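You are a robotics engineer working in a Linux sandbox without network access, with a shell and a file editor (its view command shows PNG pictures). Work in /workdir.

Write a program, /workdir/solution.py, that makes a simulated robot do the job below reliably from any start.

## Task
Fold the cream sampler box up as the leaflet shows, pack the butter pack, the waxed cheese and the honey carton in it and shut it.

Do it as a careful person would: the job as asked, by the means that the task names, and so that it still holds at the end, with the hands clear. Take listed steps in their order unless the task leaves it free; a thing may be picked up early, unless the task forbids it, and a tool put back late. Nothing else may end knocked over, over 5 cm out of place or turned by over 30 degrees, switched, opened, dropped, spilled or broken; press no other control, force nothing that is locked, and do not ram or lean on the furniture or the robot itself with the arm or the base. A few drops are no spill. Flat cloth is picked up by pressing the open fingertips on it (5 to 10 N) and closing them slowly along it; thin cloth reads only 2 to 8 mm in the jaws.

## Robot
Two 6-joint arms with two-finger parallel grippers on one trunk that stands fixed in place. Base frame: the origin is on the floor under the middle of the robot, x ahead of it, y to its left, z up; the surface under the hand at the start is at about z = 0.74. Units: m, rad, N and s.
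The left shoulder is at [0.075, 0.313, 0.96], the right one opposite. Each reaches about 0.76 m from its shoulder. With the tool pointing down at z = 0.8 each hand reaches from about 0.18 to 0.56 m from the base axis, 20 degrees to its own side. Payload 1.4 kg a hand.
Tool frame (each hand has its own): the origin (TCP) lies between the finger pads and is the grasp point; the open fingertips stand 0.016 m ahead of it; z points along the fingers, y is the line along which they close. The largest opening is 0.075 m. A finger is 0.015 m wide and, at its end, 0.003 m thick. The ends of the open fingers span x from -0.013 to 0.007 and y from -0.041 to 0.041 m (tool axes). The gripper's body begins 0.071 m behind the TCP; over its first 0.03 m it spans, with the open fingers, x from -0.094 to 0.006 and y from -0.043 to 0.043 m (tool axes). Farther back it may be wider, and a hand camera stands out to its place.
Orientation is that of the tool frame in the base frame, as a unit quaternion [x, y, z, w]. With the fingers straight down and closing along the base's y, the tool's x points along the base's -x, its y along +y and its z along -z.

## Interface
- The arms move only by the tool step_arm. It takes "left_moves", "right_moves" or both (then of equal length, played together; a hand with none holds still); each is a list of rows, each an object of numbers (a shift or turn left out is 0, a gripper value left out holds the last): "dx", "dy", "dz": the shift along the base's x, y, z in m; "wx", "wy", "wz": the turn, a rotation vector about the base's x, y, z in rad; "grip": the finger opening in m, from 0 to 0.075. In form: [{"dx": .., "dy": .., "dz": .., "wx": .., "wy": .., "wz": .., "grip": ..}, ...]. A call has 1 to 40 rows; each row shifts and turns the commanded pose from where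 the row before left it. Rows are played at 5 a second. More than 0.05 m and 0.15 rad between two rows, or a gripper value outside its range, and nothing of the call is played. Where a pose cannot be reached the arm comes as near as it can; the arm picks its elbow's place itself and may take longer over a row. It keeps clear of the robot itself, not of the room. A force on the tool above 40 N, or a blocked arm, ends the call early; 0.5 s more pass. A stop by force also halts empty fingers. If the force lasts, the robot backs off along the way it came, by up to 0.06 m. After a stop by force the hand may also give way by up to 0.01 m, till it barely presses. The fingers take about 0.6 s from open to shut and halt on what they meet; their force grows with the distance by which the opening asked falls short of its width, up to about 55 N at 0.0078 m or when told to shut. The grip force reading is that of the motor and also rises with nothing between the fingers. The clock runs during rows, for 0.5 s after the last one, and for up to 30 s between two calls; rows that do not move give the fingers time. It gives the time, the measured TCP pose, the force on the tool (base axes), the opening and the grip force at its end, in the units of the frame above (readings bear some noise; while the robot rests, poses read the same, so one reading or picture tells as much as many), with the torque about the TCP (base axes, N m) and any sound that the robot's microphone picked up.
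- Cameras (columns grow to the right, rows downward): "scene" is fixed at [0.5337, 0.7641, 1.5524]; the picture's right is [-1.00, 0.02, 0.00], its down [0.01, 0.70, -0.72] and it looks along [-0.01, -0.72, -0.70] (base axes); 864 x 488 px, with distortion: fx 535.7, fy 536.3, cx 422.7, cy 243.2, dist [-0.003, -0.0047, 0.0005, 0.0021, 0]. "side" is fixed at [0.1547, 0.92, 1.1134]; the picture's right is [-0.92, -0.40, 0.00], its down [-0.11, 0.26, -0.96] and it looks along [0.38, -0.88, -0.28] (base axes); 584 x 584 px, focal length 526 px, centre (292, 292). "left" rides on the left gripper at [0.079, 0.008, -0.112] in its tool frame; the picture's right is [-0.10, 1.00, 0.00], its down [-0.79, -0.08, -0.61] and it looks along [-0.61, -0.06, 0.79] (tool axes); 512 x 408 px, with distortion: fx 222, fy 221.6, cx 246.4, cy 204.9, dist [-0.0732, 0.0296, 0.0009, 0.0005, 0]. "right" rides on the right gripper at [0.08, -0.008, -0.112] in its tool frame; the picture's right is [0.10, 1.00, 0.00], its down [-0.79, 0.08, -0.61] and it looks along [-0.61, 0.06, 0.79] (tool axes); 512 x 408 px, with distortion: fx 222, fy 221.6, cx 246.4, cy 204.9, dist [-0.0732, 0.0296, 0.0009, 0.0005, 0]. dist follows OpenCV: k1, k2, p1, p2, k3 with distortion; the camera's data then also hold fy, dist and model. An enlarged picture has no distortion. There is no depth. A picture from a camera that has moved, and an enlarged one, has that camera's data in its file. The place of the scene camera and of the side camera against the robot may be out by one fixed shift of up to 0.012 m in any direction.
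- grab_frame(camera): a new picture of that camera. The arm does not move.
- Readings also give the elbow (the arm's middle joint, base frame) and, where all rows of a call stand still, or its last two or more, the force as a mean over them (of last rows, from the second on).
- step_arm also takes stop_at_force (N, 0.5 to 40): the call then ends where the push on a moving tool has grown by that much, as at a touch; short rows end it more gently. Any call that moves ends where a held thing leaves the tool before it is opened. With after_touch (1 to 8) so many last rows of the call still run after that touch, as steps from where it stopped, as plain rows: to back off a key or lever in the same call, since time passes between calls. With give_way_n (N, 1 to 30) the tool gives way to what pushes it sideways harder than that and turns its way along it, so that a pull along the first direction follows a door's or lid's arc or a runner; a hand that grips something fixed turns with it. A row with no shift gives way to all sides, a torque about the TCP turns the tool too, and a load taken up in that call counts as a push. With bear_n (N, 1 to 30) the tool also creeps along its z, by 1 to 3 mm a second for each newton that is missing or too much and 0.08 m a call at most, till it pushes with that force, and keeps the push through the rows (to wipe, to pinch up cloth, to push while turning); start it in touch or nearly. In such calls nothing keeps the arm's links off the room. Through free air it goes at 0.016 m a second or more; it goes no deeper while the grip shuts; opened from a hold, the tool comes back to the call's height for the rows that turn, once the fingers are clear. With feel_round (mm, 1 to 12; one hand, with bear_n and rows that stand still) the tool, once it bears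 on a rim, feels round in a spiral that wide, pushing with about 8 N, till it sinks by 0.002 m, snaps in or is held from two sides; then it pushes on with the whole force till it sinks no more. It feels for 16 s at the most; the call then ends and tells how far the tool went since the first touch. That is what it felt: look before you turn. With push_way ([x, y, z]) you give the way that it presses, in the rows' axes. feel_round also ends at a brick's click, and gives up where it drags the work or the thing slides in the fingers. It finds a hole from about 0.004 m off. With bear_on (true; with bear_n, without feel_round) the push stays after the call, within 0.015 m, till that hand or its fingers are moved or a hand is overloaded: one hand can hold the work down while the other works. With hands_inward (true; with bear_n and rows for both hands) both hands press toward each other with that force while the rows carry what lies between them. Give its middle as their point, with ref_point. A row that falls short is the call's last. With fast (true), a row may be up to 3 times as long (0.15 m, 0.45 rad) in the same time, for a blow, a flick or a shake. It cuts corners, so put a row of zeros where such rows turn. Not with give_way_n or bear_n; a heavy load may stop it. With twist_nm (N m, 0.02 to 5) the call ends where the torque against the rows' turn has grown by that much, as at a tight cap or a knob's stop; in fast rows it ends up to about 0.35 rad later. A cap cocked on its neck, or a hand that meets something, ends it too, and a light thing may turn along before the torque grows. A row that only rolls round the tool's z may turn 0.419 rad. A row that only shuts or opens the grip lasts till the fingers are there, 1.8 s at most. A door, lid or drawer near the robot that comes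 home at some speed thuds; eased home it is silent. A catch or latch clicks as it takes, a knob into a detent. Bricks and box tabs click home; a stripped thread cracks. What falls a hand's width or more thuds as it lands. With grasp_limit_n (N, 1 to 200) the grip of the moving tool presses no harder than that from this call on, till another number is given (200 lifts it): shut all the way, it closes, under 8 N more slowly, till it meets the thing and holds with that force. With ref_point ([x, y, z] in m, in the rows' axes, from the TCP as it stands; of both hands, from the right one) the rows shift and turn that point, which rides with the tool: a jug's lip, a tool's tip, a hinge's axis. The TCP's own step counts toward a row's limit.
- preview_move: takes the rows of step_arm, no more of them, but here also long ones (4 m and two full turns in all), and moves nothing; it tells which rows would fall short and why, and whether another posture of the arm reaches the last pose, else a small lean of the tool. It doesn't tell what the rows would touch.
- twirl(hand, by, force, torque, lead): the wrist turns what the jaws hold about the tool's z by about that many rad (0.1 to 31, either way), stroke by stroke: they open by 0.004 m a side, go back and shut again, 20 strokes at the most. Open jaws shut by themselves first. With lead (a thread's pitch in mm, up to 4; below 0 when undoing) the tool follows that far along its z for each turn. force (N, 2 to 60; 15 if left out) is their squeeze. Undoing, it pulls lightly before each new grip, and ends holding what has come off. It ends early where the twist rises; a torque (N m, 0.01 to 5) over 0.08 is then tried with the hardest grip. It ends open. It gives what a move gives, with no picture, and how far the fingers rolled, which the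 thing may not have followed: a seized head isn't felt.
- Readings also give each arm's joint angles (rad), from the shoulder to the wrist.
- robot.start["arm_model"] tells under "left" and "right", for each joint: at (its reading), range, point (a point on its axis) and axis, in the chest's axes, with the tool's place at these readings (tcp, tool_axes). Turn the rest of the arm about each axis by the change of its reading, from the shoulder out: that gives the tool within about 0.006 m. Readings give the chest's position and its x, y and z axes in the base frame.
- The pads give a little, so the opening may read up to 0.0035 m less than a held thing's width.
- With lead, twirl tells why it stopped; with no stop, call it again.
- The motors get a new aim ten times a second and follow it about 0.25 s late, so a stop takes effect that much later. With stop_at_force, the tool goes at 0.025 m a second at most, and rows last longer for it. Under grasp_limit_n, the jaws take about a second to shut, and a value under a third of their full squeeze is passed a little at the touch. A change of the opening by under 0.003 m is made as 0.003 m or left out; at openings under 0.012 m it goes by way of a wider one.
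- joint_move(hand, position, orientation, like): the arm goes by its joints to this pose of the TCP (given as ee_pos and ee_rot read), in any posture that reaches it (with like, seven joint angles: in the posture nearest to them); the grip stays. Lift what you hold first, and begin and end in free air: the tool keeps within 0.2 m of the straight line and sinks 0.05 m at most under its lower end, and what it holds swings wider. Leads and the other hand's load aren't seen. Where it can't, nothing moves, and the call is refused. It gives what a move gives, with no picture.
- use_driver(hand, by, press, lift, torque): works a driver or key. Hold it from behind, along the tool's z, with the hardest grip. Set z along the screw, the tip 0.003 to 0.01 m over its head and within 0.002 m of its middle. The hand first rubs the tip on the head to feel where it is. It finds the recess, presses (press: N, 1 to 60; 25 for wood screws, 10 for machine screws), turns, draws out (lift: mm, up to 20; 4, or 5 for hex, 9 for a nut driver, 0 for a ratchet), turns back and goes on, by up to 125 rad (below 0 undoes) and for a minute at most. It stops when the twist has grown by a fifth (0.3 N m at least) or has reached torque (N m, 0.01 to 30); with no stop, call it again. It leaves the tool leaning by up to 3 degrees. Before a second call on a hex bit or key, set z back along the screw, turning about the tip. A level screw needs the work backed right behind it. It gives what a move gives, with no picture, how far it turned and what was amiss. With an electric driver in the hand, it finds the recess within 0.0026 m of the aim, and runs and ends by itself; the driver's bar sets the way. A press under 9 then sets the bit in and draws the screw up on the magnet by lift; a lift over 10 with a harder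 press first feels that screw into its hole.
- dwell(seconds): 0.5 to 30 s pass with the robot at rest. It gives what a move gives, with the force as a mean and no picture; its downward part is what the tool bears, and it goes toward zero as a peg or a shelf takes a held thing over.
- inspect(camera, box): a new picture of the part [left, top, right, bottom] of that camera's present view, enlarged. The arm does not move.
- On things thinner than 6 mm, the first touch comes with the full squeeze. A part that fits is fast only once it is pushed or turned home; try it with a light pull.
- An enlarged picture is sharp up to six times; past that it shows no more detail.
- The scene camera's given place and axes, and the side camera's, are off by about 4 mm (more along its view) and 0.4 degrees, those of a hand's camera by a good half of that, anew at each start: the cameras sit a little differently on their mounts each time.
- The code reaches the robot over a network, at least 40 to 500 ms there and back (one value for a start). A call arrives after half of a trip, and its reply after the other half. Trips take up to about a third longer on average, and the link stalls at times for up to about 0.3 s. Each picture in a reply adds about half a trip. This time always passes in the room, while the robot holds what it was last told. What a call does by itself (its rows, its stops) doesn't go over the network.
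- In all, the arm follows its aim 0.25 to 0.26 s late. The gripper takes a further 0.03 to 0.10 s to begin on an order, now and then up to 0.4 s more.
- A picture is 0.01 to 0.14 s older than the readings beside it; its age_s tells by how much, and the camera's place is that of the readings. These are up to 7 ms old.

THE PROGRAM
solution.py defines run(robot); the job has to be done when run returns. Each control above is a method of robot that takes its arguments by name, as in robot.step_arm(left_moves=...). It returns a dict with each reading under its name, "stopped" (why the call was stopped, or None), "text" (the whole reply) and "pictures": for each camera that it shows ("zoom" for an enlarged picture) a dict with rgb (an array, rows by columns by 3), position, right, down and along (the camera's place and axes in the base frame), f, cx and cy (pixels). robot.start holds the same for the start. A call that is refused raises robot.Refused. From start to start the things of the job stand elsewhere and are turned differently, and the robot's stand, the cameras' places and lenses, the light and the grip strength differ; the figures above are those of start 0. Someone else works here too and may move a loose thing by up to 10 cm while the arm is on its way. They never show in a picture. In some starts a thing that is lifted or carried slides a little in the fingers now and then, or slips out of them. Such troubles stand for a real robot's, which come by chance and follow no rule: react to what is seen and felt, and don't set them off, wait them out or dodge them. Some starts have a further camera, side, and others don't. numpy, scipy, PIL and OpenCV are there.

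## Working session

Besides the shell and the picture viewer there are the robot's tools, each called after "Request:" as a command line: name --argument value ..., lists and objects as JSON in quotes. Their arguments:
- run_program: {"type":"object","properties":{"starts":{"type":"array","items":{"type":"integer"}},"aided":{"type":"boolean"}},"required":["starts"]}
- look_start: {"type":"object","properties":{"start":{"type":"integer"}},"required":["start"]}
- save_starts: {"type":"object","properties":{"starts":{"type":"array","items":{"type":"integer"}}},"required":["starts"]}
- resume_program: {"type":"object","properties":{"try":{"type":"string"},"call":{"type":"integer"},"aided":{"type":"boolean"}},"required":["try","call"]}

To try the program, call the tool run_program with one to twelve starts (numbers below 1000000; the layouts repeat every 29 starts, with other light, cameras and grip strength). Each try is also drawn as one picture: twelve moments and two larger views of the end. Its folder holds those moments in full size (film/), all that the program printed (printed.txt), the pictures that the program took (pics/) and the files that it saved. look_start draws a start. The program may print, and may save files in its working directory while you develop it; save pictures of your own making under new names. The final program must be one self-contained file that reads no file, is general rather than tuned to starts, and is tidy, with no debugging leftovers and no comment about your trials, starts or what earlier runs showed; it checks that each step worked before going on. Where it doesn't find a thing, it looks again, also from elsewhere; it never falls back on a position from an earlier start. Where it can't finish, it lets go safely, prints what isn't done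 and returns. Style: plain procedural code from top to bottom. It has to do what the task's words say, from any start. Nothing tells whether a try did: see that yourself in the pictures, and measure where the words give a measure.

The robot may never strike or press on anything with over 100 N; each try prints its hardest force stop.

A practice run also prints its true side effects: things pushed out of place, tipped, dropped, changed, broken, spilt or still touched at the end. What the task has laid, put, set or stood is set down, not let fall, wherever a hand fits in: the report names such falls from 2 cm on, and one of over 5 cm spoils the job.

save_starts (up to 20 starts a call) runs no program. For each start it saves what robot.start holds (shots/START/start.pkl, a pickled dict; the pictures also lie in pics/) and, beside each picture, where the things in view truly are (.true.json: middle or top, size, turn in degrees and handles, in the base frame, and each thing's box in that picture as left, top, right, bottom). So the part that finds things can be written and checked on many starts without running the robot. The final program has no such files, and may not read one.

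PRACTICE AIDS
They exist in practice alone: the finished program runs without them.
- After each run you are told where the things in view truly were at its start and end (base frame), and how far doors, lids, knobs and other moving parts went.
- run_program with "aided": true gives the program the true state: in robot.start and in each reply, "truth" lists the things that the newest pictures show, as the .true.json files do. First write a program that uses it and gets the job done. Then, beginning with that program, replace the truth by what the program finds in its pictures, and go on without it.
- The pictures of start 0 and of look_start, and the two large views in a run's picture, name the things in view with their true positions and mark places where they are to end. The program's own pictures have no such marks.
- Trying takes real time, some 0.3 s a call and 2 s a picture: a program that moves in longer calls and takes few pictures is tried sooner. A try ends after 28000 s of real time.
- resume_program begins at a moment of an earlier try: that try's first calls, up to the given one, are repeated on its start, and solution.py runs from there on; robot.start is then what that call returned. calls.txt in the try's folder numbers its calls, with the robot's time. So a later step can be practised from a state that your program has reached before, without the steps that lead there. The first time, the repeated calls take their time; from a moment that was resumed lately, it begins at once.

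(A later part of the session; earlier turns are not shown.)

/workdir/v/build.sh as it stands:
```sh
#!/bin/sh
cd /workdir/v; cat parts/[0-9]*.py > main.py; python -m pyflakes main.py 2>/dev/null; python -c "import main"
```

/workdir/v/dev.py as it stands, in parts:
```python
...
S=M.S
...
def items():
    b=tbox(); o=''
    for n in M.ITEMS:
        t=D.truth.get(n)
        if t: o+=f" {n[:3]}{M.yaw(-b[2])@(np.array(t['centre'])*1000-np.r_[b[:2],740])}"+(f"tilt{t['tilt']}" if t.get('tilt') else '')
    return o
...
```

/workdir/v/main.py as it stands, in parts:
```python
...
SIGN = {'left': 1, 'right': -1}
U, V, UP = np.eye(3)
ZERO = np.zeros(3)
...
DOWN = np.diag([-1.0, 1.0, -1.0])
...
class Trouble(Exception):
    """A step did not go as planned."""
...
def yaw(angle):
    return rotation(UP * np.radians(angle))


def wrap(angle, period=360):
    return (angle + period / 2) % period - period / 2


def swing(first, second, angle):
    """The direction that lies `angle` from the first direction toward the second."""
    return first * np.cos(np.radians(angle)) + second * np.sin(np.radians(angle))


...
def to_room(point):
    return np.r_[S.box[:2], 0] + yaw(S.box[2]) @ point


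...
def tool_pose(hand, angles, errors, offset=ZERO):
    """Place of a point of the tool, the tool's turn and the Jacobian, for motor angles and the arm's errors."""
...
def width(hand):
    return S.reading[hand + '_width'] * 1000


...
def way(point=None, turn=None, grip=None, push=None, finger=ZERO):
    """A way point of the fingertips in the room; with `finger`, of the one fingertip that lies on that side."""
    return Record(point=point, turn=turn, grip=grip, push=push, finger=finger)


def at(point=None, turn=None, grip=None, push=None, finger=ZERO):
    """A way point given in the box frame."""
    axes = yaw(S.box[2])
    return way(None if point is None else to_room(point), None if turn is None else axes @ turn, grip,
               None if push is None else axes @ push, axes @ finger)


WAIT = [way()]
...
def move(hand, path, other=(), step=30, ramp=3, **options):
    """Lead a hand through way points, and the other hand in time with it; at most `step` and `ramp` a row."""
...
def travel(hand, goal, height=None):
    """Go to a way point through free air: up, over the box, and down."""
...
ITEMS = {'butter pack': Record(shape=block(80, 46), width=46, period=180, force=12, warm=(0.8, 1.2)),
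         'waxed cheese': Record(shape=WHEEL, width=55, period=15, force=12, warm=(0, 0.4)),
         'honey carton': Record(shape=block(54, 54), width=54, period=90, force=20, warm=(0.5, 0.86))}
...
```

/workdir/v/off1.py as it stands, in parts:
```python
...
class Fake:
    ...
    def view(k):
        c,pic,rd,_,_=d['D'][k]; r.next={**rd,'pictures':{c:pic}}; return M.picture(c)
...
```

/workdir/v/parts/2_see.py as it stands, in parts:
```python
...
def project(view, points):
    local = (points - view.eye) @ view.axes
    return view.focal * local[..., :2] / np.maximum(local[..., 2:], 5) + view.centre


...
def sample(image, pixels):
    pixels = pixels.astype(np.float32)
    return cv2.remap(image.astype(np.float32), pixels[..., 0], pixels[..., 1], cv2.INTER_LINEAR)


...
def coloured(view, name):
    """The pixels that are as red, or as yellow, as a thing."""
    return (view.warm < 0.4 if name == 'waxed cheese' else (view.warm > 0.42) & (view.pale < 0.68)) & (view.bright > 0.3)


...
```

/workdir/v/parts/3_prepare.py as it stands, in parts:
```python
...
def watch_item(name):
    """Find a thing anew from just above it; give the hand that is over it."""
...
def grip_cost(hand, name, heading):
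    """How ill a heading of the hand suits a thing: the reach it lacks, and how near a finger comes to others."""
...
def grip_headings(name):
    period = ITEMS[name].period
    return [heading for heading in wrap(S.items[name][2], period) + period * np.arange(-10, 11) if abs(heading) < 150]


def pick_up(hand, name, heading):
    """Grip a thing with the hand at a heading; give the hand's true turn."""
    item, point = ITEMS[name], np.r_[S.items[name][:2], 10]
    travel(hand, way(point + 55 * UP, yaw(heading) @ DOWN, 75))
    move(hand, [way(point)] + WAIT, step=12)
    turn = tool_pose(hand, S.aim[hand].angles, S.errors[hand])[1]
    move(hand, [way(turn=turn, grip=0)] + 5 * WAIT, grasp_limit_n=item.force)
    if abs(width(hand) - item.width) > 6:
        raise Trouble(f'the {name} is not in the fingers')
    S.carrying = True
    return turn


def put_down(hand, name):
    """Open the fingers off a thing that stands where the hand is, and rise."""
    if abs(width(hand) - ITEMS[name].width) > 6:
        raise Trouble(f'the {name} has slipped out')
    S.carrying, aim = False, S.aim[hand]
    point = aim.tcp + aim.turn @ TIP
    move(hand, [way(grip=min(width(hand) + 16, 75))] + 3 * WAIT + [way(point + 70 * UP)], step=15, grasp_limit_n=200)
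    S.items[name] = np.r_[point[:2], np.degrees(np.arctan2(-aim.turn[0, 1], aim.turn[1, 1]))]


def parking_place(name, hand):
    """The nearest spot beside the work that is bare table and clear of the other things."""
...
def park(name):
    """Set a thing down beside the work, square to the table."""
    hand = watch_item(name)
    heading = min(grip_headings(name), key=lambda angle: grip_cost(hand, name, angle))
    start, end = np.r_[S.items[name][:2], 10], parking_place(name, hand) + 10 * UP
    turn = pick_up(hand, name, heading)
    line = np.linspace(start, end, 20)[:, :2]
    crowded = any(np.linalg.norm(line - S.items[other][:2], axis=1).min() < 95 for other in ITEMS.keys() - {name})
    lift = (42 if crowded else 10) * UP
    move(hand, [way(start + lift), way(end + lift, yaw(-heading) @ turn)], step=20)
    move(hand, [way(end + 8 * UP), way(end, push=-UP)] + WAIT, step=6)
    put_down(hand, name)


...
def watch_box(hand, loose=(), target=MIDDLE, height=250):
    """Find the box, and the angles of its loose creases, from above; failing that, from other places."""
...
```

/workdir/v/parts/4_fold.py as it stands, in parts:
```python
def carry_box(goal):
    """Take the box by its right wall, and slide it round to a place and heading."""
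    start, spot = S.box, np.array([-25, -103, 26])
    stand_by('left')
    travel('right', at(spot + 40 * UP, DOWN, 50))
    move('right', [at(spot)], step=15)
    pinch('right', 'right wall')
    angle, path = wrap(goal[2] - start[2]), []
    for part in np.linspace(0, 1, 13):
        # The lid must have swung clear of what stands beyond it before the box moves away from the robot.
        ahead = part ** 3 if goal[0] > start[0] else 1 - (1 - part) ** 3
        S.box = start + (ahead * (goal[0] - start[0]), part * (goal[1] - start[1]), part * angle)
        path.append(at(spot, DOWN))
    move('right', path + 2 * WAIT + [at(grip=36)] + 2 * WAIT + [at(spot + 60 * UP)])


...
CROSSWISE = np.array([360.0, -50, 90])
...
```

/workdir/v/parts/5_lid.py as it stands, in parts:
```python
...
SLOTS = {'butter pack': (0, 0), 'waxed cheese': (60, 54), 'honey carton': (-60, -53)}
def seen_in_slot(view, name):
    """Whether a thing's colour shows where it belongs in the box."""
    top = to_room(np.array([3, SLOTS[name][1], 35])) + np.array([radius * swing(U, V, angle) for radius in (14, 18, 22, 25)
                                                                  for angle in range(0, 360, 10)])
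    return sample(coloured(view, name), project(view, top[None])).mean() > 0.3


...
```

```bash
cd /workdir && cat v/parts/5_lid.py v/parts/9_run.py; python v/sh.py 082 | tail -30; ls runs/082*/pics | tail -12
```

```text
# ---------------------------------------------------------------- folding the lid

BACK = np.array([66.5, 0, 1.5])
GRIP_ON_FRONT = np.array([-63.0, 0, 35])


def on_lid(wall, lid, reach, outside=0):
    """A point on the lid, for the angles of the back wall and of the lid."""
    return (BACK + 51.3 * swing(U, UP, wall) + reach * swing(U, UP, wall + lid)
            + outside * swing(U, UP, wall + lid - 90))


def lid_turn(angle):
    return lean(U, angle, across(U))


def grip_front_wall():
    stand_by('left')
    travel('right', at(GRIP_ON_FRONT + 40 * UP, lid_turn(0), 36))
    move('right', [at(GRIP_ON_FRONT)], step=15)
    pinch('right', 'front wall', 5, 13)


def raise_back():
    """Lift the box to get a finger under the lid, and raise back wall and lid, which then stay off the table."""
    watch_box('right', ['back wall'])
    if S.creases['back wall'] + S.creases['lid'] > 9:
        return
    grip_front_wall()
    travel('left', at(305 * U + 60 * UP, lid_turn(48), 0))
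    move('right', [at(GRIP_ON_FRONT + 14 * UP, lid_turn(-7), push=UP)] + WAIT)
    move('left', [at(302 * U + 8 * UP), at(260 * U + 8 * UP)], step=15)

    def under(angle):
        return at(on_lid(angle, 0, 142), lid_turn(np.interp(angle, (10, 60), (50, 60))), push=swing(UP, -U, angle))

    move('left', [under(5), under(10)], [at(GRIP_ON_FRONT, lid_turn(0), push=ZERO), at(push=-6 * UP)])
    move('left', [under(angle) for angle in range(15, 61, 5)] + 3 * WAIT)
    move('left', [under(angle) for angle in range(60, 11, -8)] + [at(312 * U + 40 * UP, push=ZERO)], [at(push=ZERO)])
    move('right', [at(grip=36)] + 2 * WAIT + [at(GRIP_ON_FRONT + 60 * UP)])
    expect('left', {'back wall': 16}, 8)


def fold_rim(hand, hinge, out, held, tilt, top):
    """Slip a finger under a wing or the flap, pin the lid to the table with the other hand, and sweep it over."""
    def over_lid(angle, push=ZERO):
        point = on_lid(angle, 0, held[0] - 117.8) + held[1] * V + 1.5 * UP
        return at(point, lean(-out, tilt, across(out)), 0, push)

    other = OTHER[hand]
    stand_by(other)
    slip_under(hand, hinge, out, 29)
    travel(other, over_lid(45))
    move(other, [over_lid(angle) for angle in (35, 25, 15, 8)] + [over_lid(0, -3 * UP), at(push=-20 * UP)],
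         step=9, ramp=6)
    sweep(hand, hinge, out, 29, top, 12)
    move(other, [at(push=ZERO)] + [over_lid(angle) for angle in (10, 20, 30, 40, 50)], ramp=8)


def fold_flap():
    """Fold the flap only a little past square: it must stay springy to hold the lid shut."""
    watch_box('left', ['flap'])
    for top in (102, 114):
        if S.creases['flap'] < 48:
            fold_rim('left', 240 * U + 1.5 * UP, U, (170, 0), 25, top)
            expect('right', {'flap': 55}, 25)


def fold_wing(hand):
    """Fold a wing flat on the lid, so that it rests just past square."""
    name, out = hand + ' wing', SIGN[hand] * V
    watch_box(hand, [name])
    if S.creases[name] < 85:
        fold_rim(hand, 190 * U + 97.3 * out + 1.5 * UP, out, (172, -35 * SIGN[hand]), 15, 178)
        expect(OTHER[hand], {name: 99}, 14)


# ---------------------------------------------------------------- packing

# For each thing: where across the box it is let down, and where it is then slid to.
SLOTS = {'butter pack': (0, 0), 'waxed cheese': (60, 54), 'honey carton': (-60, -53)}


def seen_in_slot(view, name):
    """Whether a thing's colour shows where it belongs in the box."""
    top = to_room(np.array([3, SLOTS[name][1], 35])) + np.array([radius * swing(U, V, angle) for radius in (14, 18, 22, 25)
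                                                                  for angle in range(0, 360, 10)])
    return sample(coloured(view, name), project(view, top[None])).mean() > 0.3


def pack(name):
    """Set a thing into its place in the box."""
    watch_box('left')
    hand = watch_item(name)
    heading = min(grip_headings(name), key=lambda angle: grip_cost(hand, name, angle))
    final = wrap(S.box[2] - 90) - (SIGN[hand] * 90 if name == 'butter pack' else 0)
    start, clear = np.r_[S.items[name][:2], 10], box_height() + 22
    turn = yaw(final - heading) @ pick_up(hand, name, heading)
    above, end = (to_room(np.array([3, across_box, 14])) for across_box in SLOTS[name])
    move(hand, [way(start + 15 * UP), way(np.r_[start[:2], clear]), way(np.r_[above[:2], clear], turn),
                way(above + 48 * UP)] + WAIT, step=25)
    move(hand, [way(above), way(end), way(end - UP, push=-UP)] + WAIT, step=7)
    put_down(hand, name)
    if not seen_in_slot(watch_box(hand, target=ZERO), name):
        raise Trouble(f'the {name} is not in its place')


# ---------------------------------------------------------------- shutting

def behind_lid(wall, lid, reach, force):
    return at(on_lid(wall, lid, reach, 3), lid_turn(55), push=force * swing(UP, -U, wall + lid))


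def astride_flap(lid, flap, reach, inward=0, down=0):
    """Open fingers, the front one on the flap at `reach` from its crease and the other one behind the lid."""
    point = on_lid(90, lid, 122.2) + reach * swing(UP, -U, lid + flap) + 1.5 * swing(U, UP, lid + flap)
    gap = 66.5 - (point[2] - 54.3) * np.tan(np.radians(min(lid, 89))) - point[0]
    return at(point + inward * U, lid_turn(0), np.clip(gap, 40, 70) if lid < 80 else 70, inward * U - down * UP, -U)


def stand_lid_up():
    """Hold the box by its front wall, and raise the back wall and the lid from behind."""
    grip_front_wall()
    travel('left', at(295 * U + 60 * UP, lid_turn(55), 0))
    move('left', [at(280 * U + 20 * UP), at(200 * U + 16 * UP)], [at(push=-5 * UP)])
    S.creases.update({'back wall': 45, 'lid': 10})
    move('left', [behind_lid(*place) for place in ((20, 0, 90, 1), (35, 0, 80, 1), (50, 0, 70, 1), (65, 0, 70, 1.5),
                                                   (80, 0, 70, 1.5), (90, 10, 70, 2), (90, 25, 70, 3))] + WAIT,
         [at(push=2 * U - 5 * UP)], step=15)
    move('left', [behind_lid(85, 22, 70, 1)], [at(push=ZERO)])
    move('right', [at(grip=28)] + 2 * WAIT + [at(GRIP_ON_FRONT + 40 * UP), at(-105 * U + 130 * UP),
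                                              at(-95 * U + 215 * UP), at(20 * U + 208 * UP, grip=40)])


def tuck_flap():
    """Bear the lid down by its flap and, with the left hand set behind the box, push the flap in past the front wall."""
    move('right', [astride_flap(*place) for place in ((19, 52, 28), (28, 60, 28, 0, 1.5), (38, 62, 28, 0.2, 1.7),
                                                      (47, 64, 28, 0.3, 1.7))] + WAIT, step=10)
    move('left', [at(125 * U + 120 * UP, push=ZERO), at(150 * U + 30 * UP, lid_turn(38), 70, finger=U),
                  at(138 * U + 10 * UP, finger=U)], step=20)
    move('left', [at(122 * U + 6 * UP, finger=U), at(122 * U, push=-3 * UP, finger=U), at(push=-15 * UP)], step=7)
    for stage in (((54, 78, 27, 1.5, 2.3), (60, 92, 27, 2.8, 3)), ((65, 106, 25, 3.8, 3),), ((70, 108, 23, 4.3, 3.5),),
                  ((76, 104, 18, 4.3, 4),), ((82, 98, 10, 2.5, 5),), ((90, 90, 0, 0, 8), (90, 90, 0, 0, 14))):
        move('right', [astride_flap(*place) for place in stage] + WAIT, step=8, ramp=1.5)
    move('right', [at(push=ZERO), at(-35 * U + 125 * UP)], step=20, ramp=8)


def press_lid():
    move('right', [at(-35 * U + 120 * UP, lid_turn(-10), 0)] + 2 * WAIT + [at(-35 * U + 85 * UP)])
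    move('right', [at(-40 * U + 55 * UP, push=-4 * UP), at(push=-6 * UP)] + 2 * WAIT, step=8)
    move('right', [at(push=ZERO), at(-60 * U + 130 * UP), at(-140 * U + 220 * UP)], step=20)
    move('left', [at(135 * U, finger=U), at(push=ZERO), at(160 * U + 30 * UP, finger=U), at(280 * U + 200 * UP)], ramp=8)


def shut():
    """Shut the lid with its flap inside the front wall, and see that it stays shut."""
    watch_box('right', ['back wall', 'lid'])
    stand_lid_up()
    tuck_flap()
    press_lid()
    call('dwell', seconds=5)
    expect('left', {'back wall': 90, 'lid': 90}, 10)


# ---------------------------------------------------------------- the job

def begin(robot):
    S.robot, S.reading, S.heard, S.carrying = robot, robot.start, '', False
    S.arm = {hand: read_arm_model(hand) for hand in HANDS}
    S.mount = {hand: read_mount(hand) for hand in HANDS}
    S.errors = {hand: USUAL for hand in HANDS}
    S.tint = {hand: (1, 1, 120) for hand in HANDS}
    S.aim, S.adrift, S.items, S.rounds = {}, set(), {}, []
    S.box, S.creases = np.array([450.0, 0, 0]), dict.fromkeys(CREASES, 0.0)
    S.near, S.far = 0, 900
    for hand in HANDS:
        aim_at_motors(hand, motor_angles(hand), width(hand))


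def attempt(step, *arguments):
    """Do a step; where it goes wrong, let go and do it anew. Tell whether it was done."""
    for _ in range(4):
        try:
            step(*arguments)
            return True
        except (Trouble, S.robot.Refused) as trouble:
            print(f'{step.__name__}: {trouble}')
            let_go()
    return False


STEPS = [('finding the box and the things', survey),
         ('making room', clear_table),
         ('laying the box square', square_blank),
         ('measuring the box', learn_arms, SECOND_LOOKS),
         ('the right side', fold_side, 'right'),
         ('the left side', fold_side, 'left'),
         ('the right back ear', fold_back_ear, 'right'),
         ('the left back ear', fold_back_ear, 'left'),
         ('turning the box', turn_box, CROSSWISE),
         ('the left front ear', fold_front_ear, 'left'),
         ('the right front ear', fold_front_ear, 'right'),
         ('the front wall', fold_front),
         ('the back wall', raise_back),
         ('the flap', fold_flap),
         ('turning the box back', lambda: turn_box(lengthwise())),
         ('the left wing', fold_wing, 'left'),
         ('the right wing', fold_wing, 'right'),
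         ('turning the box for packing', turn_box, CROSSWISE),
         *((f'packing the {name}', pack, name) for name in SLOTS),
         ('shutting the box', shut)]


def run(robot):
    begin(robot)
    let_go()
    for number, (_, *step) in enumerate(STEPS):
        if not attempt(*step):
            print('Not done:', ', '.join(name for name, *_ in STEPS[number:]))
            return
    print('The box is folded, packed and shut.')
  445 box l ok 0.95/326 [362.1 -40.3 448.4] err [-2.2  0.1 -0.4] fl=-0/1
  461 box r ok 0.96/291 [363.  -41.8 448.3] err [-0.4 -0.3 -0.6] fl=58/56
== 13 the flap ok n=461 t=1005 cpu=1 [362. -37.  89.] bw=18 Rs=89 Lbe=95 Rbe=95 fl=56 Rfe=90 Ls=89 fw=89 wt=88 iw=91 Lfe=90 
  464 box r ok 0.95/291 [363.6 -42.  448.3] err [ 0.3 -0.5 -0.5] 
  471 box r ok 0.92/251 [310.4  -6.  360.8] err [ 0.1 -0.6 -0. ] 
== 14 turning the box back ok n=471 t=1025 cpu=1 [309.  -1.   1.] bw=18 Rs=91 Lbe=95 Rbe=95 fl=56 Rfe=90 Ls=89 fw=89 wt=88 iw=91 Lfe=90 
  475 box l ok 0.90/247 [309.   -4.8 360.5] err [-1.4  0.7 -0.3] Lw=-3/0
  504 box r ok 0.85/276 [307.6  -9.3 361.9] err [-1.8 -0.8  0.1] Lw=107/104
== 15 the left wing ok n=504 t=1085 cpu=1 [308.  -4.   2.] bw=17 Lw=104 Rs=90 Lbe=95 Rbe=95 fl=56 Rfe=90 Ls=89 fw=89 wt=88 iw=92 Lfe=90 
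  507 box r ok 0.92/257 [308.9  -9.6 361.7] err [-0.5 -1.2 -0.1] Rw=-2/2
  538 box l ok 0.96/258 [307.3  -6.  360.7] err [-0.1  0.5 -0.1] Rw=107/104
== 16 the right wing ok n=538 t=1142 cpu=1 [306.  -2.   1.] bw=16 Lw=103 Rs=90 Lbe=95 Rbe=95 fl=56 Rw=104 Rfe=90 Ls=89 fw=89 wt=88 iw=92 Lfe=90 
  542 box r ok 0.90/284 [307.2  -5.6 361.1] err [-0.2  0.9  0.3] 
  549 box r ok 0.90/314 [363.9 -52.1 449.2] err [-0.5  1.4 -0.6] 
== 17 turning the box for packing ok n=549 t=1166 cpu=1 [363. -49.  90.] bw=16 Lw=103 Rs=90 Lbe=95 Rbe=95 fl=56 Rw=104 Rfe=90 Ls=89 fw=89 wt=88 iw=92 Lfe=90  but[467. -69.  16.] wax[467.  63.  16.] hon[-316.   57.   16.]
  553 box l ok 0.94/334 [363.3 -53.2 449.2] err [-1.   0.3 -0.6] 
  556 butter [435.3 412.7 179.9] err [ 2.  -0.9] -1
  565 box l ok 0.93/316 [365.7 -52.2 449.5] err [ 0.3  1.2 -0.4] 
== 18 packing the butter pack ok n=565 t=1205 cpu=1 [364. -49.  90.] bw=16 Lw=103 Rs=90 Lbe=95 Rbe=95 fl=56 Rw=104 Rfe=90 Ls=89 fw=89 wt=88 iw=92 Lfe=90  but[ 2.  2. 19.] wax[467.  64.  16.] hon[-316.   58.   16.]
  568 box l ok 0.94/330 [365.2 -52.3 449.5] err [-0.1  1.1 -0.3] Lw=110/103
  571 waxed  [301.3 412.5  -5. ] err [-0.  -1.1] -5
  580 box l ok 0.96/331 [365.5 -52.1 449.5] err [ 0.1  1.4 -0.3] Lw=112/103
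  580 !! pack: the waxed cheese is not in its place
  587 box l ok 0.95/335 [363.5 -53.7 449.2] err [-1.8 -0.2 -0.6] Lw=114/103
  623 !! pack: the waxed cheese is not to be seen
  630 box l ok 0.96/329 [363.7 -53.5 449.2] err [-1.7 -0.  -0.6] Lw=115/103
  666 !! pack: the waxed cheese is not to be seen
  673 box l ok 0.96/335 [363.7 -53.5 449.2] err [-1.6 -0.1 -0.6] Lw=117/103
  709 !! pack: the waxed cheese is not to be seen
== 19 packing the waxed cheese FAILED n=713 t=1443 cpu=3 [364. -49.  90.] bw=16 Lw=103 Rs=90 Lbe=95 Rbe=95 fl=56 Rw=104 Rfe=90 Ls=89 fw=89 wt=88 iw=92 Lfe=90  but[ 2.  2. 19.] wax[ 4. 54. 19.] hon[-316.   58.   16.]
756_left.json
756_left.png
760_right.json
760_right.png
764_left.json
764_left.png
768_right.json
768_right.png
772_left.json
772_left.png
776_right.json
776_right.png
```

```bash
cd /workdir && ls runs/082*/pics | grep png | tr '\n' ' '; python v/sh.py 082 p 565 580 587
```

```text
  File "/workdir/v/sh.py", line 23, in <module>
    rows=[np.hstack(r) for r in rows]; Wd=max(r.shape[1] for r in rows)
          ~~~~~~~~~^^^
    return _nx.concatenate(arrs, 1, dtype=dtype, casting=casting)
           ~~~~~~~~~~~~~~~^^^^^^^^^^^^^^^^^^^^^^^^^^^^^^^^^^^^^^^
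ValueError: need at least one array to concatenate
```

View /workdir/w/a.png

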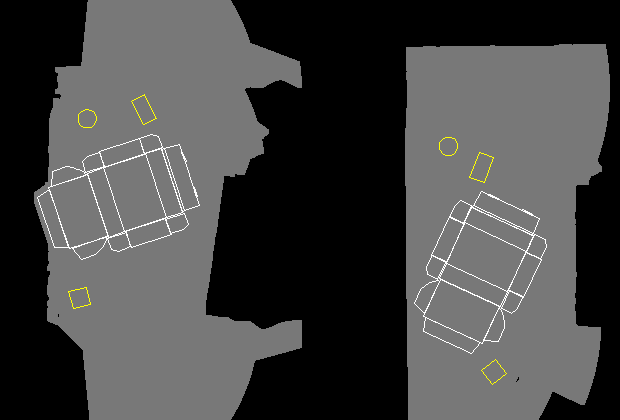

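```bash
cd /workdir && python v/sh.py 082 p 629 644 651
```

```text
(no output)
```

View /workdir/w/a.png

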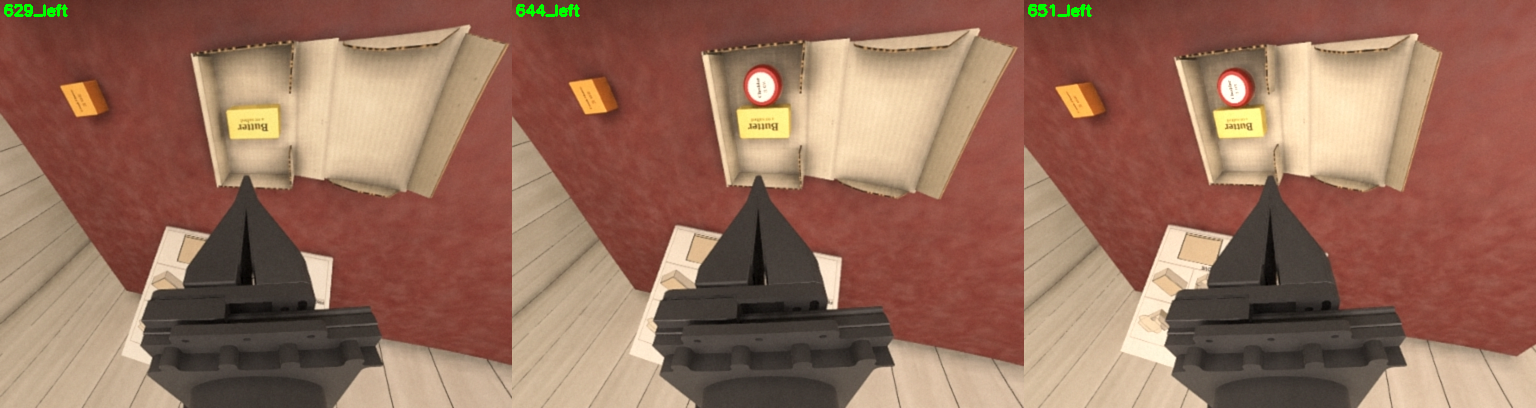

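```bash
cd /workdir
python v/sh.py 082 t 476 502 | cut -c1-190; python v/sh.py 082 t 557 579 | cut -c1-170
```

```text
# 082_start1
476 slip_under:1022 L[191.2 162.1 23.3] e[-1.2 -0.8 -1.8] F[0.2 -0.2 1.4] w0.0 box [1.3 -0.7] 0
477 slip_under:1023 L[189.8 124.3 6.9] e[0.2 2. -1.4] F[3.3 0.5 -0.9] w0.0 box [1.3 -0.7] 0
478 fold_rim:1255 R[141.1 -35.1 80.] e[-0. 0.1 -2.4] F[4.1 1.5 1.2] w0.0 box [1.3 -0.7] 0
479 fold_rim:1256 R[173.3 -34.7 2.] e[-1.3 -0.3 1.] F[2.1 2.6 20.] w0.0 box [3.3 -3.7] 1 tilt16 bw=16 Lw=25
480 sweep:1034 L[190.2 125.8 7.6] e[-0.2 -3.9 9.3] F[2.7 2. -3.9] w0.0 box [3.3 -3.7] 1 tilt16 Lw=31
481 sweep:1034 L[189.6 117.5 18.8] e[0.4 3.8 -1.] F[-2.9 0.4 -4.3] w0.0 box [3.3 -3.7] 1 tilt16 Lw=50
482 sweep:1034 L[190. 112. 23.2] e[-0. -1.3 4.] F[2.1 3.7 -3.9] w0.0 box [3.3 -3.7] 1 tilt16 Lw=60
483 sweep:1034 L[189.5 100.9 28.4] e[0.5 2.5 1.4] F[-2.9 4.3 -2.2] w0.0 box [3.3 -3.7] 1 tilt16 Lw=82
484 sweep:1034 L[189.2 85.3 31.5] e[0.8 4.9 -1.9] F[-0.2 2.7 0.5] w0.0 box [3.3 -3.7] 1 tilt16 Lw=110
485 sweep:1034 L[189.7 75. 27.8] e[0.3 2.2 -5.4] F[-1.2 2.1 2.5] w0.0 box [3.3 -3.7] 1 tilt16 Lw=127
486 sweep:1034 L[190. 67.6 20.9] e[-0. 4. -5.9] F[-0.3 1.8 3.] w0.0 box [3.3 -3.7] 1 tilt16 Lw=144
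487 sweep:1034 L[190.9 66.1 10.7] e[-0.9 2.7 -3.6] F[-2.1 0.2 2.9] w0.0 box [3.3 -3.7] 1 tilt16 Lw=164
488 sweep:1034 L[190.6 65.8 6.3] e[-0.6 2.6 -3.8] F[-1. 1.3 5.9] w0.0 box [3.3 -3.7] 1 tilt16 Lw=172
489 sweep:1034 L[190.5 65.4 6.2] e[-0.5 2.9 -3.7] F[-2.6 0.8 6.6] w0.0 box [3.3 -3.7] 1 tilt16
490 sweep:1034 L[190.7 65.5 6.5] e[-0.7 2.9 -4.] F[1.5 1.6 7.1] w0.0 box [3.3 -3.7] 1 tilt16
491 sweep:1034 L[190.7 65.4 6.5] e[-0.7 3. -4.] F[1.4 1.5 7.5] w0.0 box [3.3 -3.7] 1 tilt16
492 sweep:1034 L[190.7 65.3 6.4] e[-0.7 3. -3.9] F[-0.5 1.8 8.6] w0.0 box [3.3 -3.7] 1 tilt16
493 sweep:1034 L[190.7 65.2 6.5] e[-0.7 3.1 -4.] F[-0.5 0.8 7.9] w0.0 box [3.3 -3.7] 1 tilt16
494 sweep:1034 L[190.6 65. 6.5] e[-0.6 3.3 -4.] F[-2.5 1.6 9.6] w0.0 box [3.3 -3.7] 1 tilt16
495 sweep:1034 L[190.6 64.9 6.7] e[-0.6 3.4 -4.2] F[-0.3 1.8 10.2] w0.0 box [3.3 -3.7] 1 tilt16
496 sweep:1034 L[190.7 64.8 6.8] e[-0.7 3.5 -4.3] F[1.7 2. 11.3] w0.0 box [3.3 -3.7] 1 tilt16
497 sweep:1034 L[190.6 64.5 6.5] e[-0.6 3.8 -4.] F[0.2 2. 12.3] w0.0 box [3.3 -3.7] 1 tilt16
498 sweep:1040 L[190.6 64.5 6.6] e[-0.6 3.8 -4.1] F[-0.5 1.6 11.3] w0.0 box [3.3 -3.7] 1 tilt16
499 sweep:1041 L[187.5 162.2 62.] e[2.5 0.1 4.5] F[2.5 -0.7 -1.1] w0.0 box [3.3 -3.7] 1 tilt16 Lw=104
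500 fold_rim:1259 R[134.4 -35.4 81.4] e[-0. 0.4 2.4] F[3.4 1. 0.] w0.0 box [0.3 -3.7] 1
501 stand_by:307 L[-13.9 342.8 229.5] e[-2. 2.2 0.5] F[1. 0.3 0.8] w0.0 box [0.3 -3.7] 1
502 watch_box:898 R[33. -49.3 248.7] e[-0.4 -0.5 1.3] F[2.4 0.9 1.4] w0.0 box [0.3 -3.7] 1
# 082_start1
557 pick_up:831 L[466.3 -66.7 68.3] e[0.5 1.4 -3.3] F[-0.5 0.3 1.3] w74.9 box [-0.2 -1.] 1
558 pick_up:832 L[465.9 -65.3 12.1] e[0.9 -0. -2.1] F[0.1 -1.1 0.] w74.9 box [-0.2 -1.] 1
559 pick_up:834 L[465.6 -64.9 9.5] e[1.2 -0.4 0.5] F[0.7 0.2 0.5] w45.8 box [-0.2 -1.] 1
560 pack:1302 L[1.5 0.4 61.3] e[1.5 -0.4 0.7] F[-5.7 -6. -0.6] w45.8 box [-0.2 -1.] 1
561 pack:1304 L[1.2 0.1 16.] e[1.8 -0.1 -3.] F[-2.5 -2.5 3.8] w45.8 box [-0.2 -2.] 1
562 put_down:847 L[4.1 1.8 73.7] e[-1.1 -1.8 9.3] F[-3.6 -3.8 -1.2] w61.8 box [-0.2 -2.] 1
563 watch_box:898 L[47.7 20.4 246.4] e[2. 0.3 3.6] F[-1.8 -2.8 0.6] w0.0 box [-0.2 -2.] 1
564 watch_box:898 L[47.8 20.4 246.2] e[2. 0.3 3.8] F[-0.6 -2.2 0.1] w0.0 box [-0.2 -2.] 1
566 watch_box:898 L[99.4 19.8 247.] e[3.4 0.7 3.] F[-1.8 -1.7 0.8] w0.0 box [-1.2 0.3] 0
567 watch_box:898 L[99.4 19.8 246.9] e[3.4 0.7 3.1] F[-1.2 -1.7 0.4] w0.0 box [-1.2 0.3] 0
569 watch_item:803 L[462.6 71.9 188.7] e[3.1 -2.3 -0.] F[-1.1 1.7 -0.1] w0.0 box [-1.1 -0.1] 0
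570 watch_item:803 L[462.7 71.9 188.8] e[3.1 -2.3 -0.1] F[0.1 0.6 -0.5] w0.0 box [-1.1 -0.1] 0
572 pick_up:831 L[464. 67.6 66.] e[0.2 0.6 -1.] F[0.3 -1.1 1.9] w74.9 box [-1.1 -0.1] 0
573 pick_up:832 L[464.2 68.6 11.2] e[-0.1 -0.4 -1.2] F[0.3 0.6 1.9] w74.9 box [-1.1 -0.1] 0
574 pick_up:834 L[462.4 69.7 9.5] e[1.8 -1.5 0.5] F[-0.5 0.4 1.] w53.0 box [-1.1 -0.1] 0
575 pack:1302 L[2.9 60.4 62.5] e[0.1 -0.4 -0.5] F[0.8 -0.3 -0.1] w53.0 box [-1.1 -0.1] 0
576 pack:1304 L[1.6 56.6 15.9] e[1.4 -2.6 -2.9] F[0.6 0.9 2.3] w53.2 box [-1.1 -0.1] 0
577 put_down:847 L[3.5 56.6 74.9] e[-0.5 -2.6 8.1] F[0.9 0.3 -0.7] w69.2 box [-1.1 -0.1] 0
578 watch_box:898 L[48.8 22. 245.2] e[1. -1.5 4.8] F[-1. 0.1 0.] w0.0 box [-1.1 -0.1] 0
579 watch_box:898 L[48.8 21.9 245.3] e[1. -1.4 4.7] F[0.4 0.1 0.2] w0.0 box [-1.1 -0.1] 0
```

```bash
cd /workdir && python - <<'E'
import re
p='v/parts/5_lid.py'; s=open(p).read()
a=s.index('def seen_in_slot'); b=s.index('# ---------------------------------------------------------------- shutting')
s=s[:a]+'''def seen_in_slot(view, name):
    """Whether a thing's colour spans most of the place where it belongs in the box."""
    low, high = ITEMS[name].warm
    disc = np.array([radius * swing(U, V, angle) for radius in range(10, 30, 2) for angle in range(0, 360, 6)])
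    pixels = project(view, to_room(np.array([3, SLOTS[name][1], 35])) + disc[None])
    seen = disc[sample(coloured(view, name) & (view.warm > low) & (view.warm < high), pixels)[0] > 0.5, :2]
    return len(seen) > 40 and cv2.contourArea(cv2.convexHull(np.float32(seen))) > 1400


def pack(name):
    """Bring a thing to the side of the box, lift it over the wall and set it into its place."""
    if seen_in_slot(watch_box('left', target=ZERO), name):
        return
    hand = watch_item(name)
    final = wrap(S.box[2]) - (0 if name == 'butter pack' else SIGN[hand] * 90)
    beside, above, end = (to_room(np.array([3, side, 14])) for side in (SIGN[hand] * 170, *SLOTS[name]))
    fetch(hand, name, beside, final)
    move(hand, [way(beside + 58 * UP), way(above + 58 * UP), way(above + 44 * UP)] + WAIT, step=20)
    move(hand, [way(above), way(end), way(end - UP, push=-UP)] + WAIT, step=7)
    put_down(hand, name)
    if not seen_in_slot(watch_box(hand, target=ZERO), name):
        raise Trouble(f'the {name} is not in its place')


'''+s[b:]
s=s.replace("(172, -35 * SIGN[hand]), 15, 178)","(172, -35 * SIGN[hand]), 15, 168)")
open(p,'w').write(s)
p='v/parts/3_prepare.py'; s=open(p).read()
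a=s.index('def pick_up'); b=s.index('def put_down')
s=s[:a]+'''def fetch(hand, name, end, final):
    """Grip a thing and carry it low over the table, till it hangs over `end` with the hand at a final heading."""
    item, start = ITEMS[name], np.r_[S.items[name][:2], 10]
    heading = min(grip_headings(name), key=lambda angle: grip_cost(hand, name, angle))
    travel(hand, way(start + 55 * UP, yaw(heading) @ DOWN, 75))
    move(hand, [way(start)] + WAIT, step=12)
    turn = tool_pose(hand, S.aim[hand].angles, S.errors[hand])[1]
    move(hand, [way(turn=turn, grip=0)] + 5 * WAIT, grasp_limit_n=item.force)
    if abs(width(hand) - item.width) > 6:
        raise Trouble(f'the {name} is not in the fingers')
    S.carrying = True
    line = np.linspace(start, end, 20)[:, :2]
    crowded = any(np.linalg.norm(line - S.items[other][:2], axis=1).min() < 95 for other in ITEMS.keys() - {name})
    lift = (42 if crowded else 12) * UP
    move(hand, [way(start + lift), way(end + lift, yaw(final - heading) @ turn)], step=20)


'''+s[b:]
a=s.index("    heading = min(grip_headings(name), key=lambda angle: grip_cost(hand, name, angle))\n    start, end = np.r_[S.items[name][:2], 10], parking_place"); b=s.index("    move(hand, [way(end + 8 * UP), way(end, push=-UP)] + WAIT, step=6)")
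s=s[:a]+'''    end = parking_place(name, hand) + 10 * UP
    fetch(hand, name, end, 0)
'''+s[b:]
open(p,'w').write(s)
p='v/parts/4_fold.py'; s=open(p).read()
s=s.replace("np.array([-25, -103, 26])","np.array([-38, -103, 28])").replace("at(spot + 40 * UP, DOWN, 50)","at(spot + 40 * UP, DOWN, 38)")
open(p,'w').write(s)
p='v/parts/9_run.py'; s=open(p).read()
s=s.replace("""         ('turning the box for packing', turn_box, CROSSWISE),
         *((f'packing the {name}', pack, name) for name in SLOTS),
""","""         *((f'packing the {name}', pack, name) for name in SLOTS),
         ('turning the box for shutting', turn_box, CROSSWISE),
""")
open(p,'w').write(s)
E
sh v/build.sh; cat > solution.py <<'E'
import sys; sys.path.insert(0,'/workdir/v')
import dev
def run(robot): dev.run(robot,resume=('082_start1',538),first=17)
E
grep -n "" runs/082*/calls.txt | sed -n '1,3p;95,99p'; ls runs/082*/
```

```text
1:1 1.5 s step_arm
2:2 3.1 s step_arm
3:3 4.7 s step_arm
95:95 186.0 s grab_frame
96:96 189.1 s step_arm
97:97 192.2 s step_arm
98:98 195.2 s step_arm
99:99 196.6 s step_arm
calls.txt
ck_461.pkl
ck_471.pkl
ck_504.pkl
ck_538.pkl
ck_549.pkl
ck_565.pkl
ck_713.pkl
film
film.png
log.txt
pics
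printed.txt
solution.py
trace.txt
```

Request:
resume_program --try "082_start1" --call 538 --aided true

```text
start 1: the program ran to its end; ended at 1399 s after 159 calls; force stops 0; side effects: none; picture: runs/083_start1/film.png
truly, at the start (base frame, m): cream sampler box middle [0.407, 0.057, 0.741], turned 109.0 degrees; butter pack middle [0.435, 0.307, 0.756], turned -62.0 degrees; cream sampler box inside top [0.406, 0.056, 0.743], turned 109.0 degrees; waxed cheese middle [0.262, 0.276, 0.756], turned 175.0 degrees; honey carton middle [0.245, -0.26, 0.756], turned -163.0 degrees; cream sampler box lid middle [0.238, -0.002, 0.741], turned to -0.0 degrees (shut 90.0, open 0.0); cream sampler box back wall middle [0.32, 0.026, 0.741], turned to -0.0 degrees (shut 90.0, open 0.0); cream sampler box left lid wing middle [0.274, -0.113, 0.741], turned to 0.0 degrees (shut 90.0, open 0.0); cream sampler box right side middle [0.365, 0.177, 0.741], turned to 0.0 degrees (shut 90.0, open 0.0); cream sampler box left back ear middle [0.363, -0.093, 0.741], turned to 0.0 degrees (shut 90.0, open 0.0); cream sampler box right back ear middle [0.279, 0.146, 0.741], turned to 0.0 degrees (shut 90.0, open 0.0); cream sampler box lid flap middle [0.16, -0.03, 0.741], turned to 0.0 degrees (shut 90.0, open 0.0); cream sampler box right lid wing middle [0.197, 0.106, 0.741], turned to 0.0 degrees (shut 90.0, open 0.0); cream sampler box right front ear middle [0.452, 0.207, 0.741], turned to -0.0 degrees (shut 90.0, open 0.0); cream sampler box left side middle [0.449, -0.063, 0.741], turned to 0.0 degrees (shut 90.0, open 0.0); cream sampler box front wall middle [0.494, 0.087, 0.741], turned to -0.0 degrees (shut 90.0, open 0.0)
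truly, at the end (base frame, m): cream sampler box middle [0.306, -0.002, 0.741], turned -89.0 degrees; butter pack middle [0.31, -0.001, 0.759], turned 2.0 degrees; cream sampler box inside top [0.308, -0.002, 0.743], turned -89.0 degrees; waxed cheese middle [0.307, 0.052, 0.759], turned 91.0 degrees; honey carton middle [0.306, -0.365, 0.756], turned -178.0 degrees; cream sampler box right side middle [0.309, -0.103, 0.767], turned to 90.5 degrees (shut 90.0, open 0.0); cream sampler box left side middle [0.304, 0.1, 0.767], turned to 89.1 degrees (shut 90.0, open 0.0); cream sampler box right front ear middle [0.245, -0.075, 0.767], turned to 89.6 degrees (shut 90.0, open 0.0); cream sampler box left back ear middle [0.365, 0.073, 0.767], turned to 94.6 degrees (shut 90.0, open 0.0); cream sampler box right back ear middle [0.369, -0.073, 0.767], turned to 94.9 degrees (shut 90.0, open 0.0); cream sampler box left lid wing middle [0.476, 0.095, 0.792], turned to 103.4 degrees (shut 90.0, open 0.0); cream sampler box right lid wing middle [0.481, -0.09, 0.792], turned to 103.5 degrees (shut 90.0, open 0.0); cream sampler box wall top middle [0.243, -0.003, 0.793], turned to 87.7 degrees (shut 90.0, open 0.0); cream sampler box inner wall middle [0.247, -0.003, 0.768], turned to 91.5 degrees (shut 90.0, open 0.0); cream sampler box front wall middle [0.239, -0.003, 0.767], turned to 89.4 degrees (shut 90.0, open 0.0); cream sampler box back wall middle [0.397, 0.001, 0.749], turned to 16.5 degrees (shut 90.0, open 0.0)
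truly, parts that move: cream sampler box lid turns from 90 (shut) to 0 (open) degrees: -0 at the start, -0.4 to 0.1 on the way, -0.4 at the end; cream sampler box back wall turns from 90 (shut) to 0 (open) degrees: -0 at the start, -0 to 18.4 on the way, 16.5 at the end; cream sampler box left lid wing turns from 90 (shut) to 0 (open) degrees: 0 at the start, 0 to 172 on the way, 103.4 at the end; cream sampler box right side turns from 90 (shut) to 0 (open) degrees: 0 at the start, 0 to 90.6 on the way, 90.5 at the end; cream sampler box left back ear turns from 90 (shut) to 0 (open) degrees: 0 at the start, 0 to 94.8 on the way, 94.6 at the end; cream sampler box right back ear turns from 90 (shut) to 0 (open) degrees: 0 at the start, 0 to 95.1 on the way, 94.9 at the end; cream sampler box lid flap turns from 90 (shut) to 0 (open) degrees: 0 at the start, 0 to 102.8 on the way, 55.7 at the end; cream sampler box right lid wing turns from 90 (shut) to 0 (open) degrees: 0 at the start, 0 to 172 on the way, 103.5 at the end
```

```bash
cd /workdir && python v/sh.py
```

```text
# 083_start1
  541 box l ok 0.94/263 [305.4  -5.8 360.6] err [-1.9  0.7 -0.2] 
  544 butter [434.9 411.3  -1.9] err [ 1.6 -2.3] -3
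  554 box l ok 0.95/292 [307.   -5.2 361. ] err [-0.4  1.2  0.1] 
== 17 packing the butter pack ok n=554 t=1176 cpu=1 [306.  -2.   1.] bw=16 Lw=103 Rs=90 Lbe=95 Rbe=95 fl=56 Rw=104 Rfe=90 Ls=89 fw=89 wt=88 iw=92 Lfe=90  but[ 4.   0.9 19. ] wax[  1.3 420.   16. ] hon[  -6.3 -362.9   16. ]
  557 box l ok 0.94/279 [307.   -5.1 360.9] err [-0.4  1.4  0.1] 
  560 waxed  [301.2 412.5   1.7] err [-0.1 -1. ] 2
  570 box l ok 0.95/275 [306.9  -5.3 361. ] err [-0.5  1.2  0.2] 
  570 !! pack: the waxed cheese is not in its place
  577 box l ok 0.96/240 [306.1  -6.3 360.8] err [-1.2  0.2 -0.1] 
  611 !! pack: the waxed cheese is not to be seen
  618 box l ok 0.96/234 [306.2  -6.5 360.8] err [-1.2 -0.  -0. ] 
  652 !! pack: the waxed cheese is not to be seen
  659 box l ok 0.97/232 [306.4  -6.5 360.8] err [-1.  -0.1 -0.1] Lw=110/103
  693 !! pack: the waxed cheese is not to be seen
== 18 packing the waxed cheese FAILED n=697 t=1398 cpu=3 [306.  -2.   1.] bw=16 Lw=103 Rs=90 Lbe=95 Rbe=95 fl=56 Rw=104 Rfe=90 Ls=89 fw=89 wt=88 iw=92 Lfe=90  but[ 4.   0.9 19. ] wax[ 1.9 54.  19. ] hon[  -6.3 -362.9   16. ]
```

```bash
cd /workdir && ls runs/083*/pics | grep png | head -8 | tr '\n' ' '; python - <<'E'
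import cv2,numpy as np,glob,json,pickle
fs=sorted(glob.glob('/workdir/runs/083*/pics/*.png'))
f=fs[5]; print(f)
im=cv2.imread(f)[...,::-1]
st,d=pickle.load(open(glob.glob('/workdir/runs/083*/ck_554.pkl')[0],'rb')); t=st['tint']['left']; print(t)
r,g,b=cv2.split(cv2.GaussianBlur(im.astype(np.float32),(0,0),.8)+1)
warm=g/r*t[0]; pale=b/g*t[1]; br=r/t[2]
vis=np.hstack([im[...,::-1],cv2.applyColorMap(np.uint8(np.clip(warm*250,0,255)),cv2.COLORMAP_JET),np.dstack([np.uint8(warm<.4)*255,np.uint8(warm<.46)*255,np.uint8(warm<.52)*255])])
cv2.imwrite('/workdir/w/a.png',vis)
E
```

```text
603_left.png 606_left.png 609_left.png 619_left.png 622_left.png 625_left.png 636_left.png 643_left.png /workdir/runs/083_start1/pics/625_left.png
(np.float32(1.0276669), np.float32(1.0254215), np.float32(148.25357))
```

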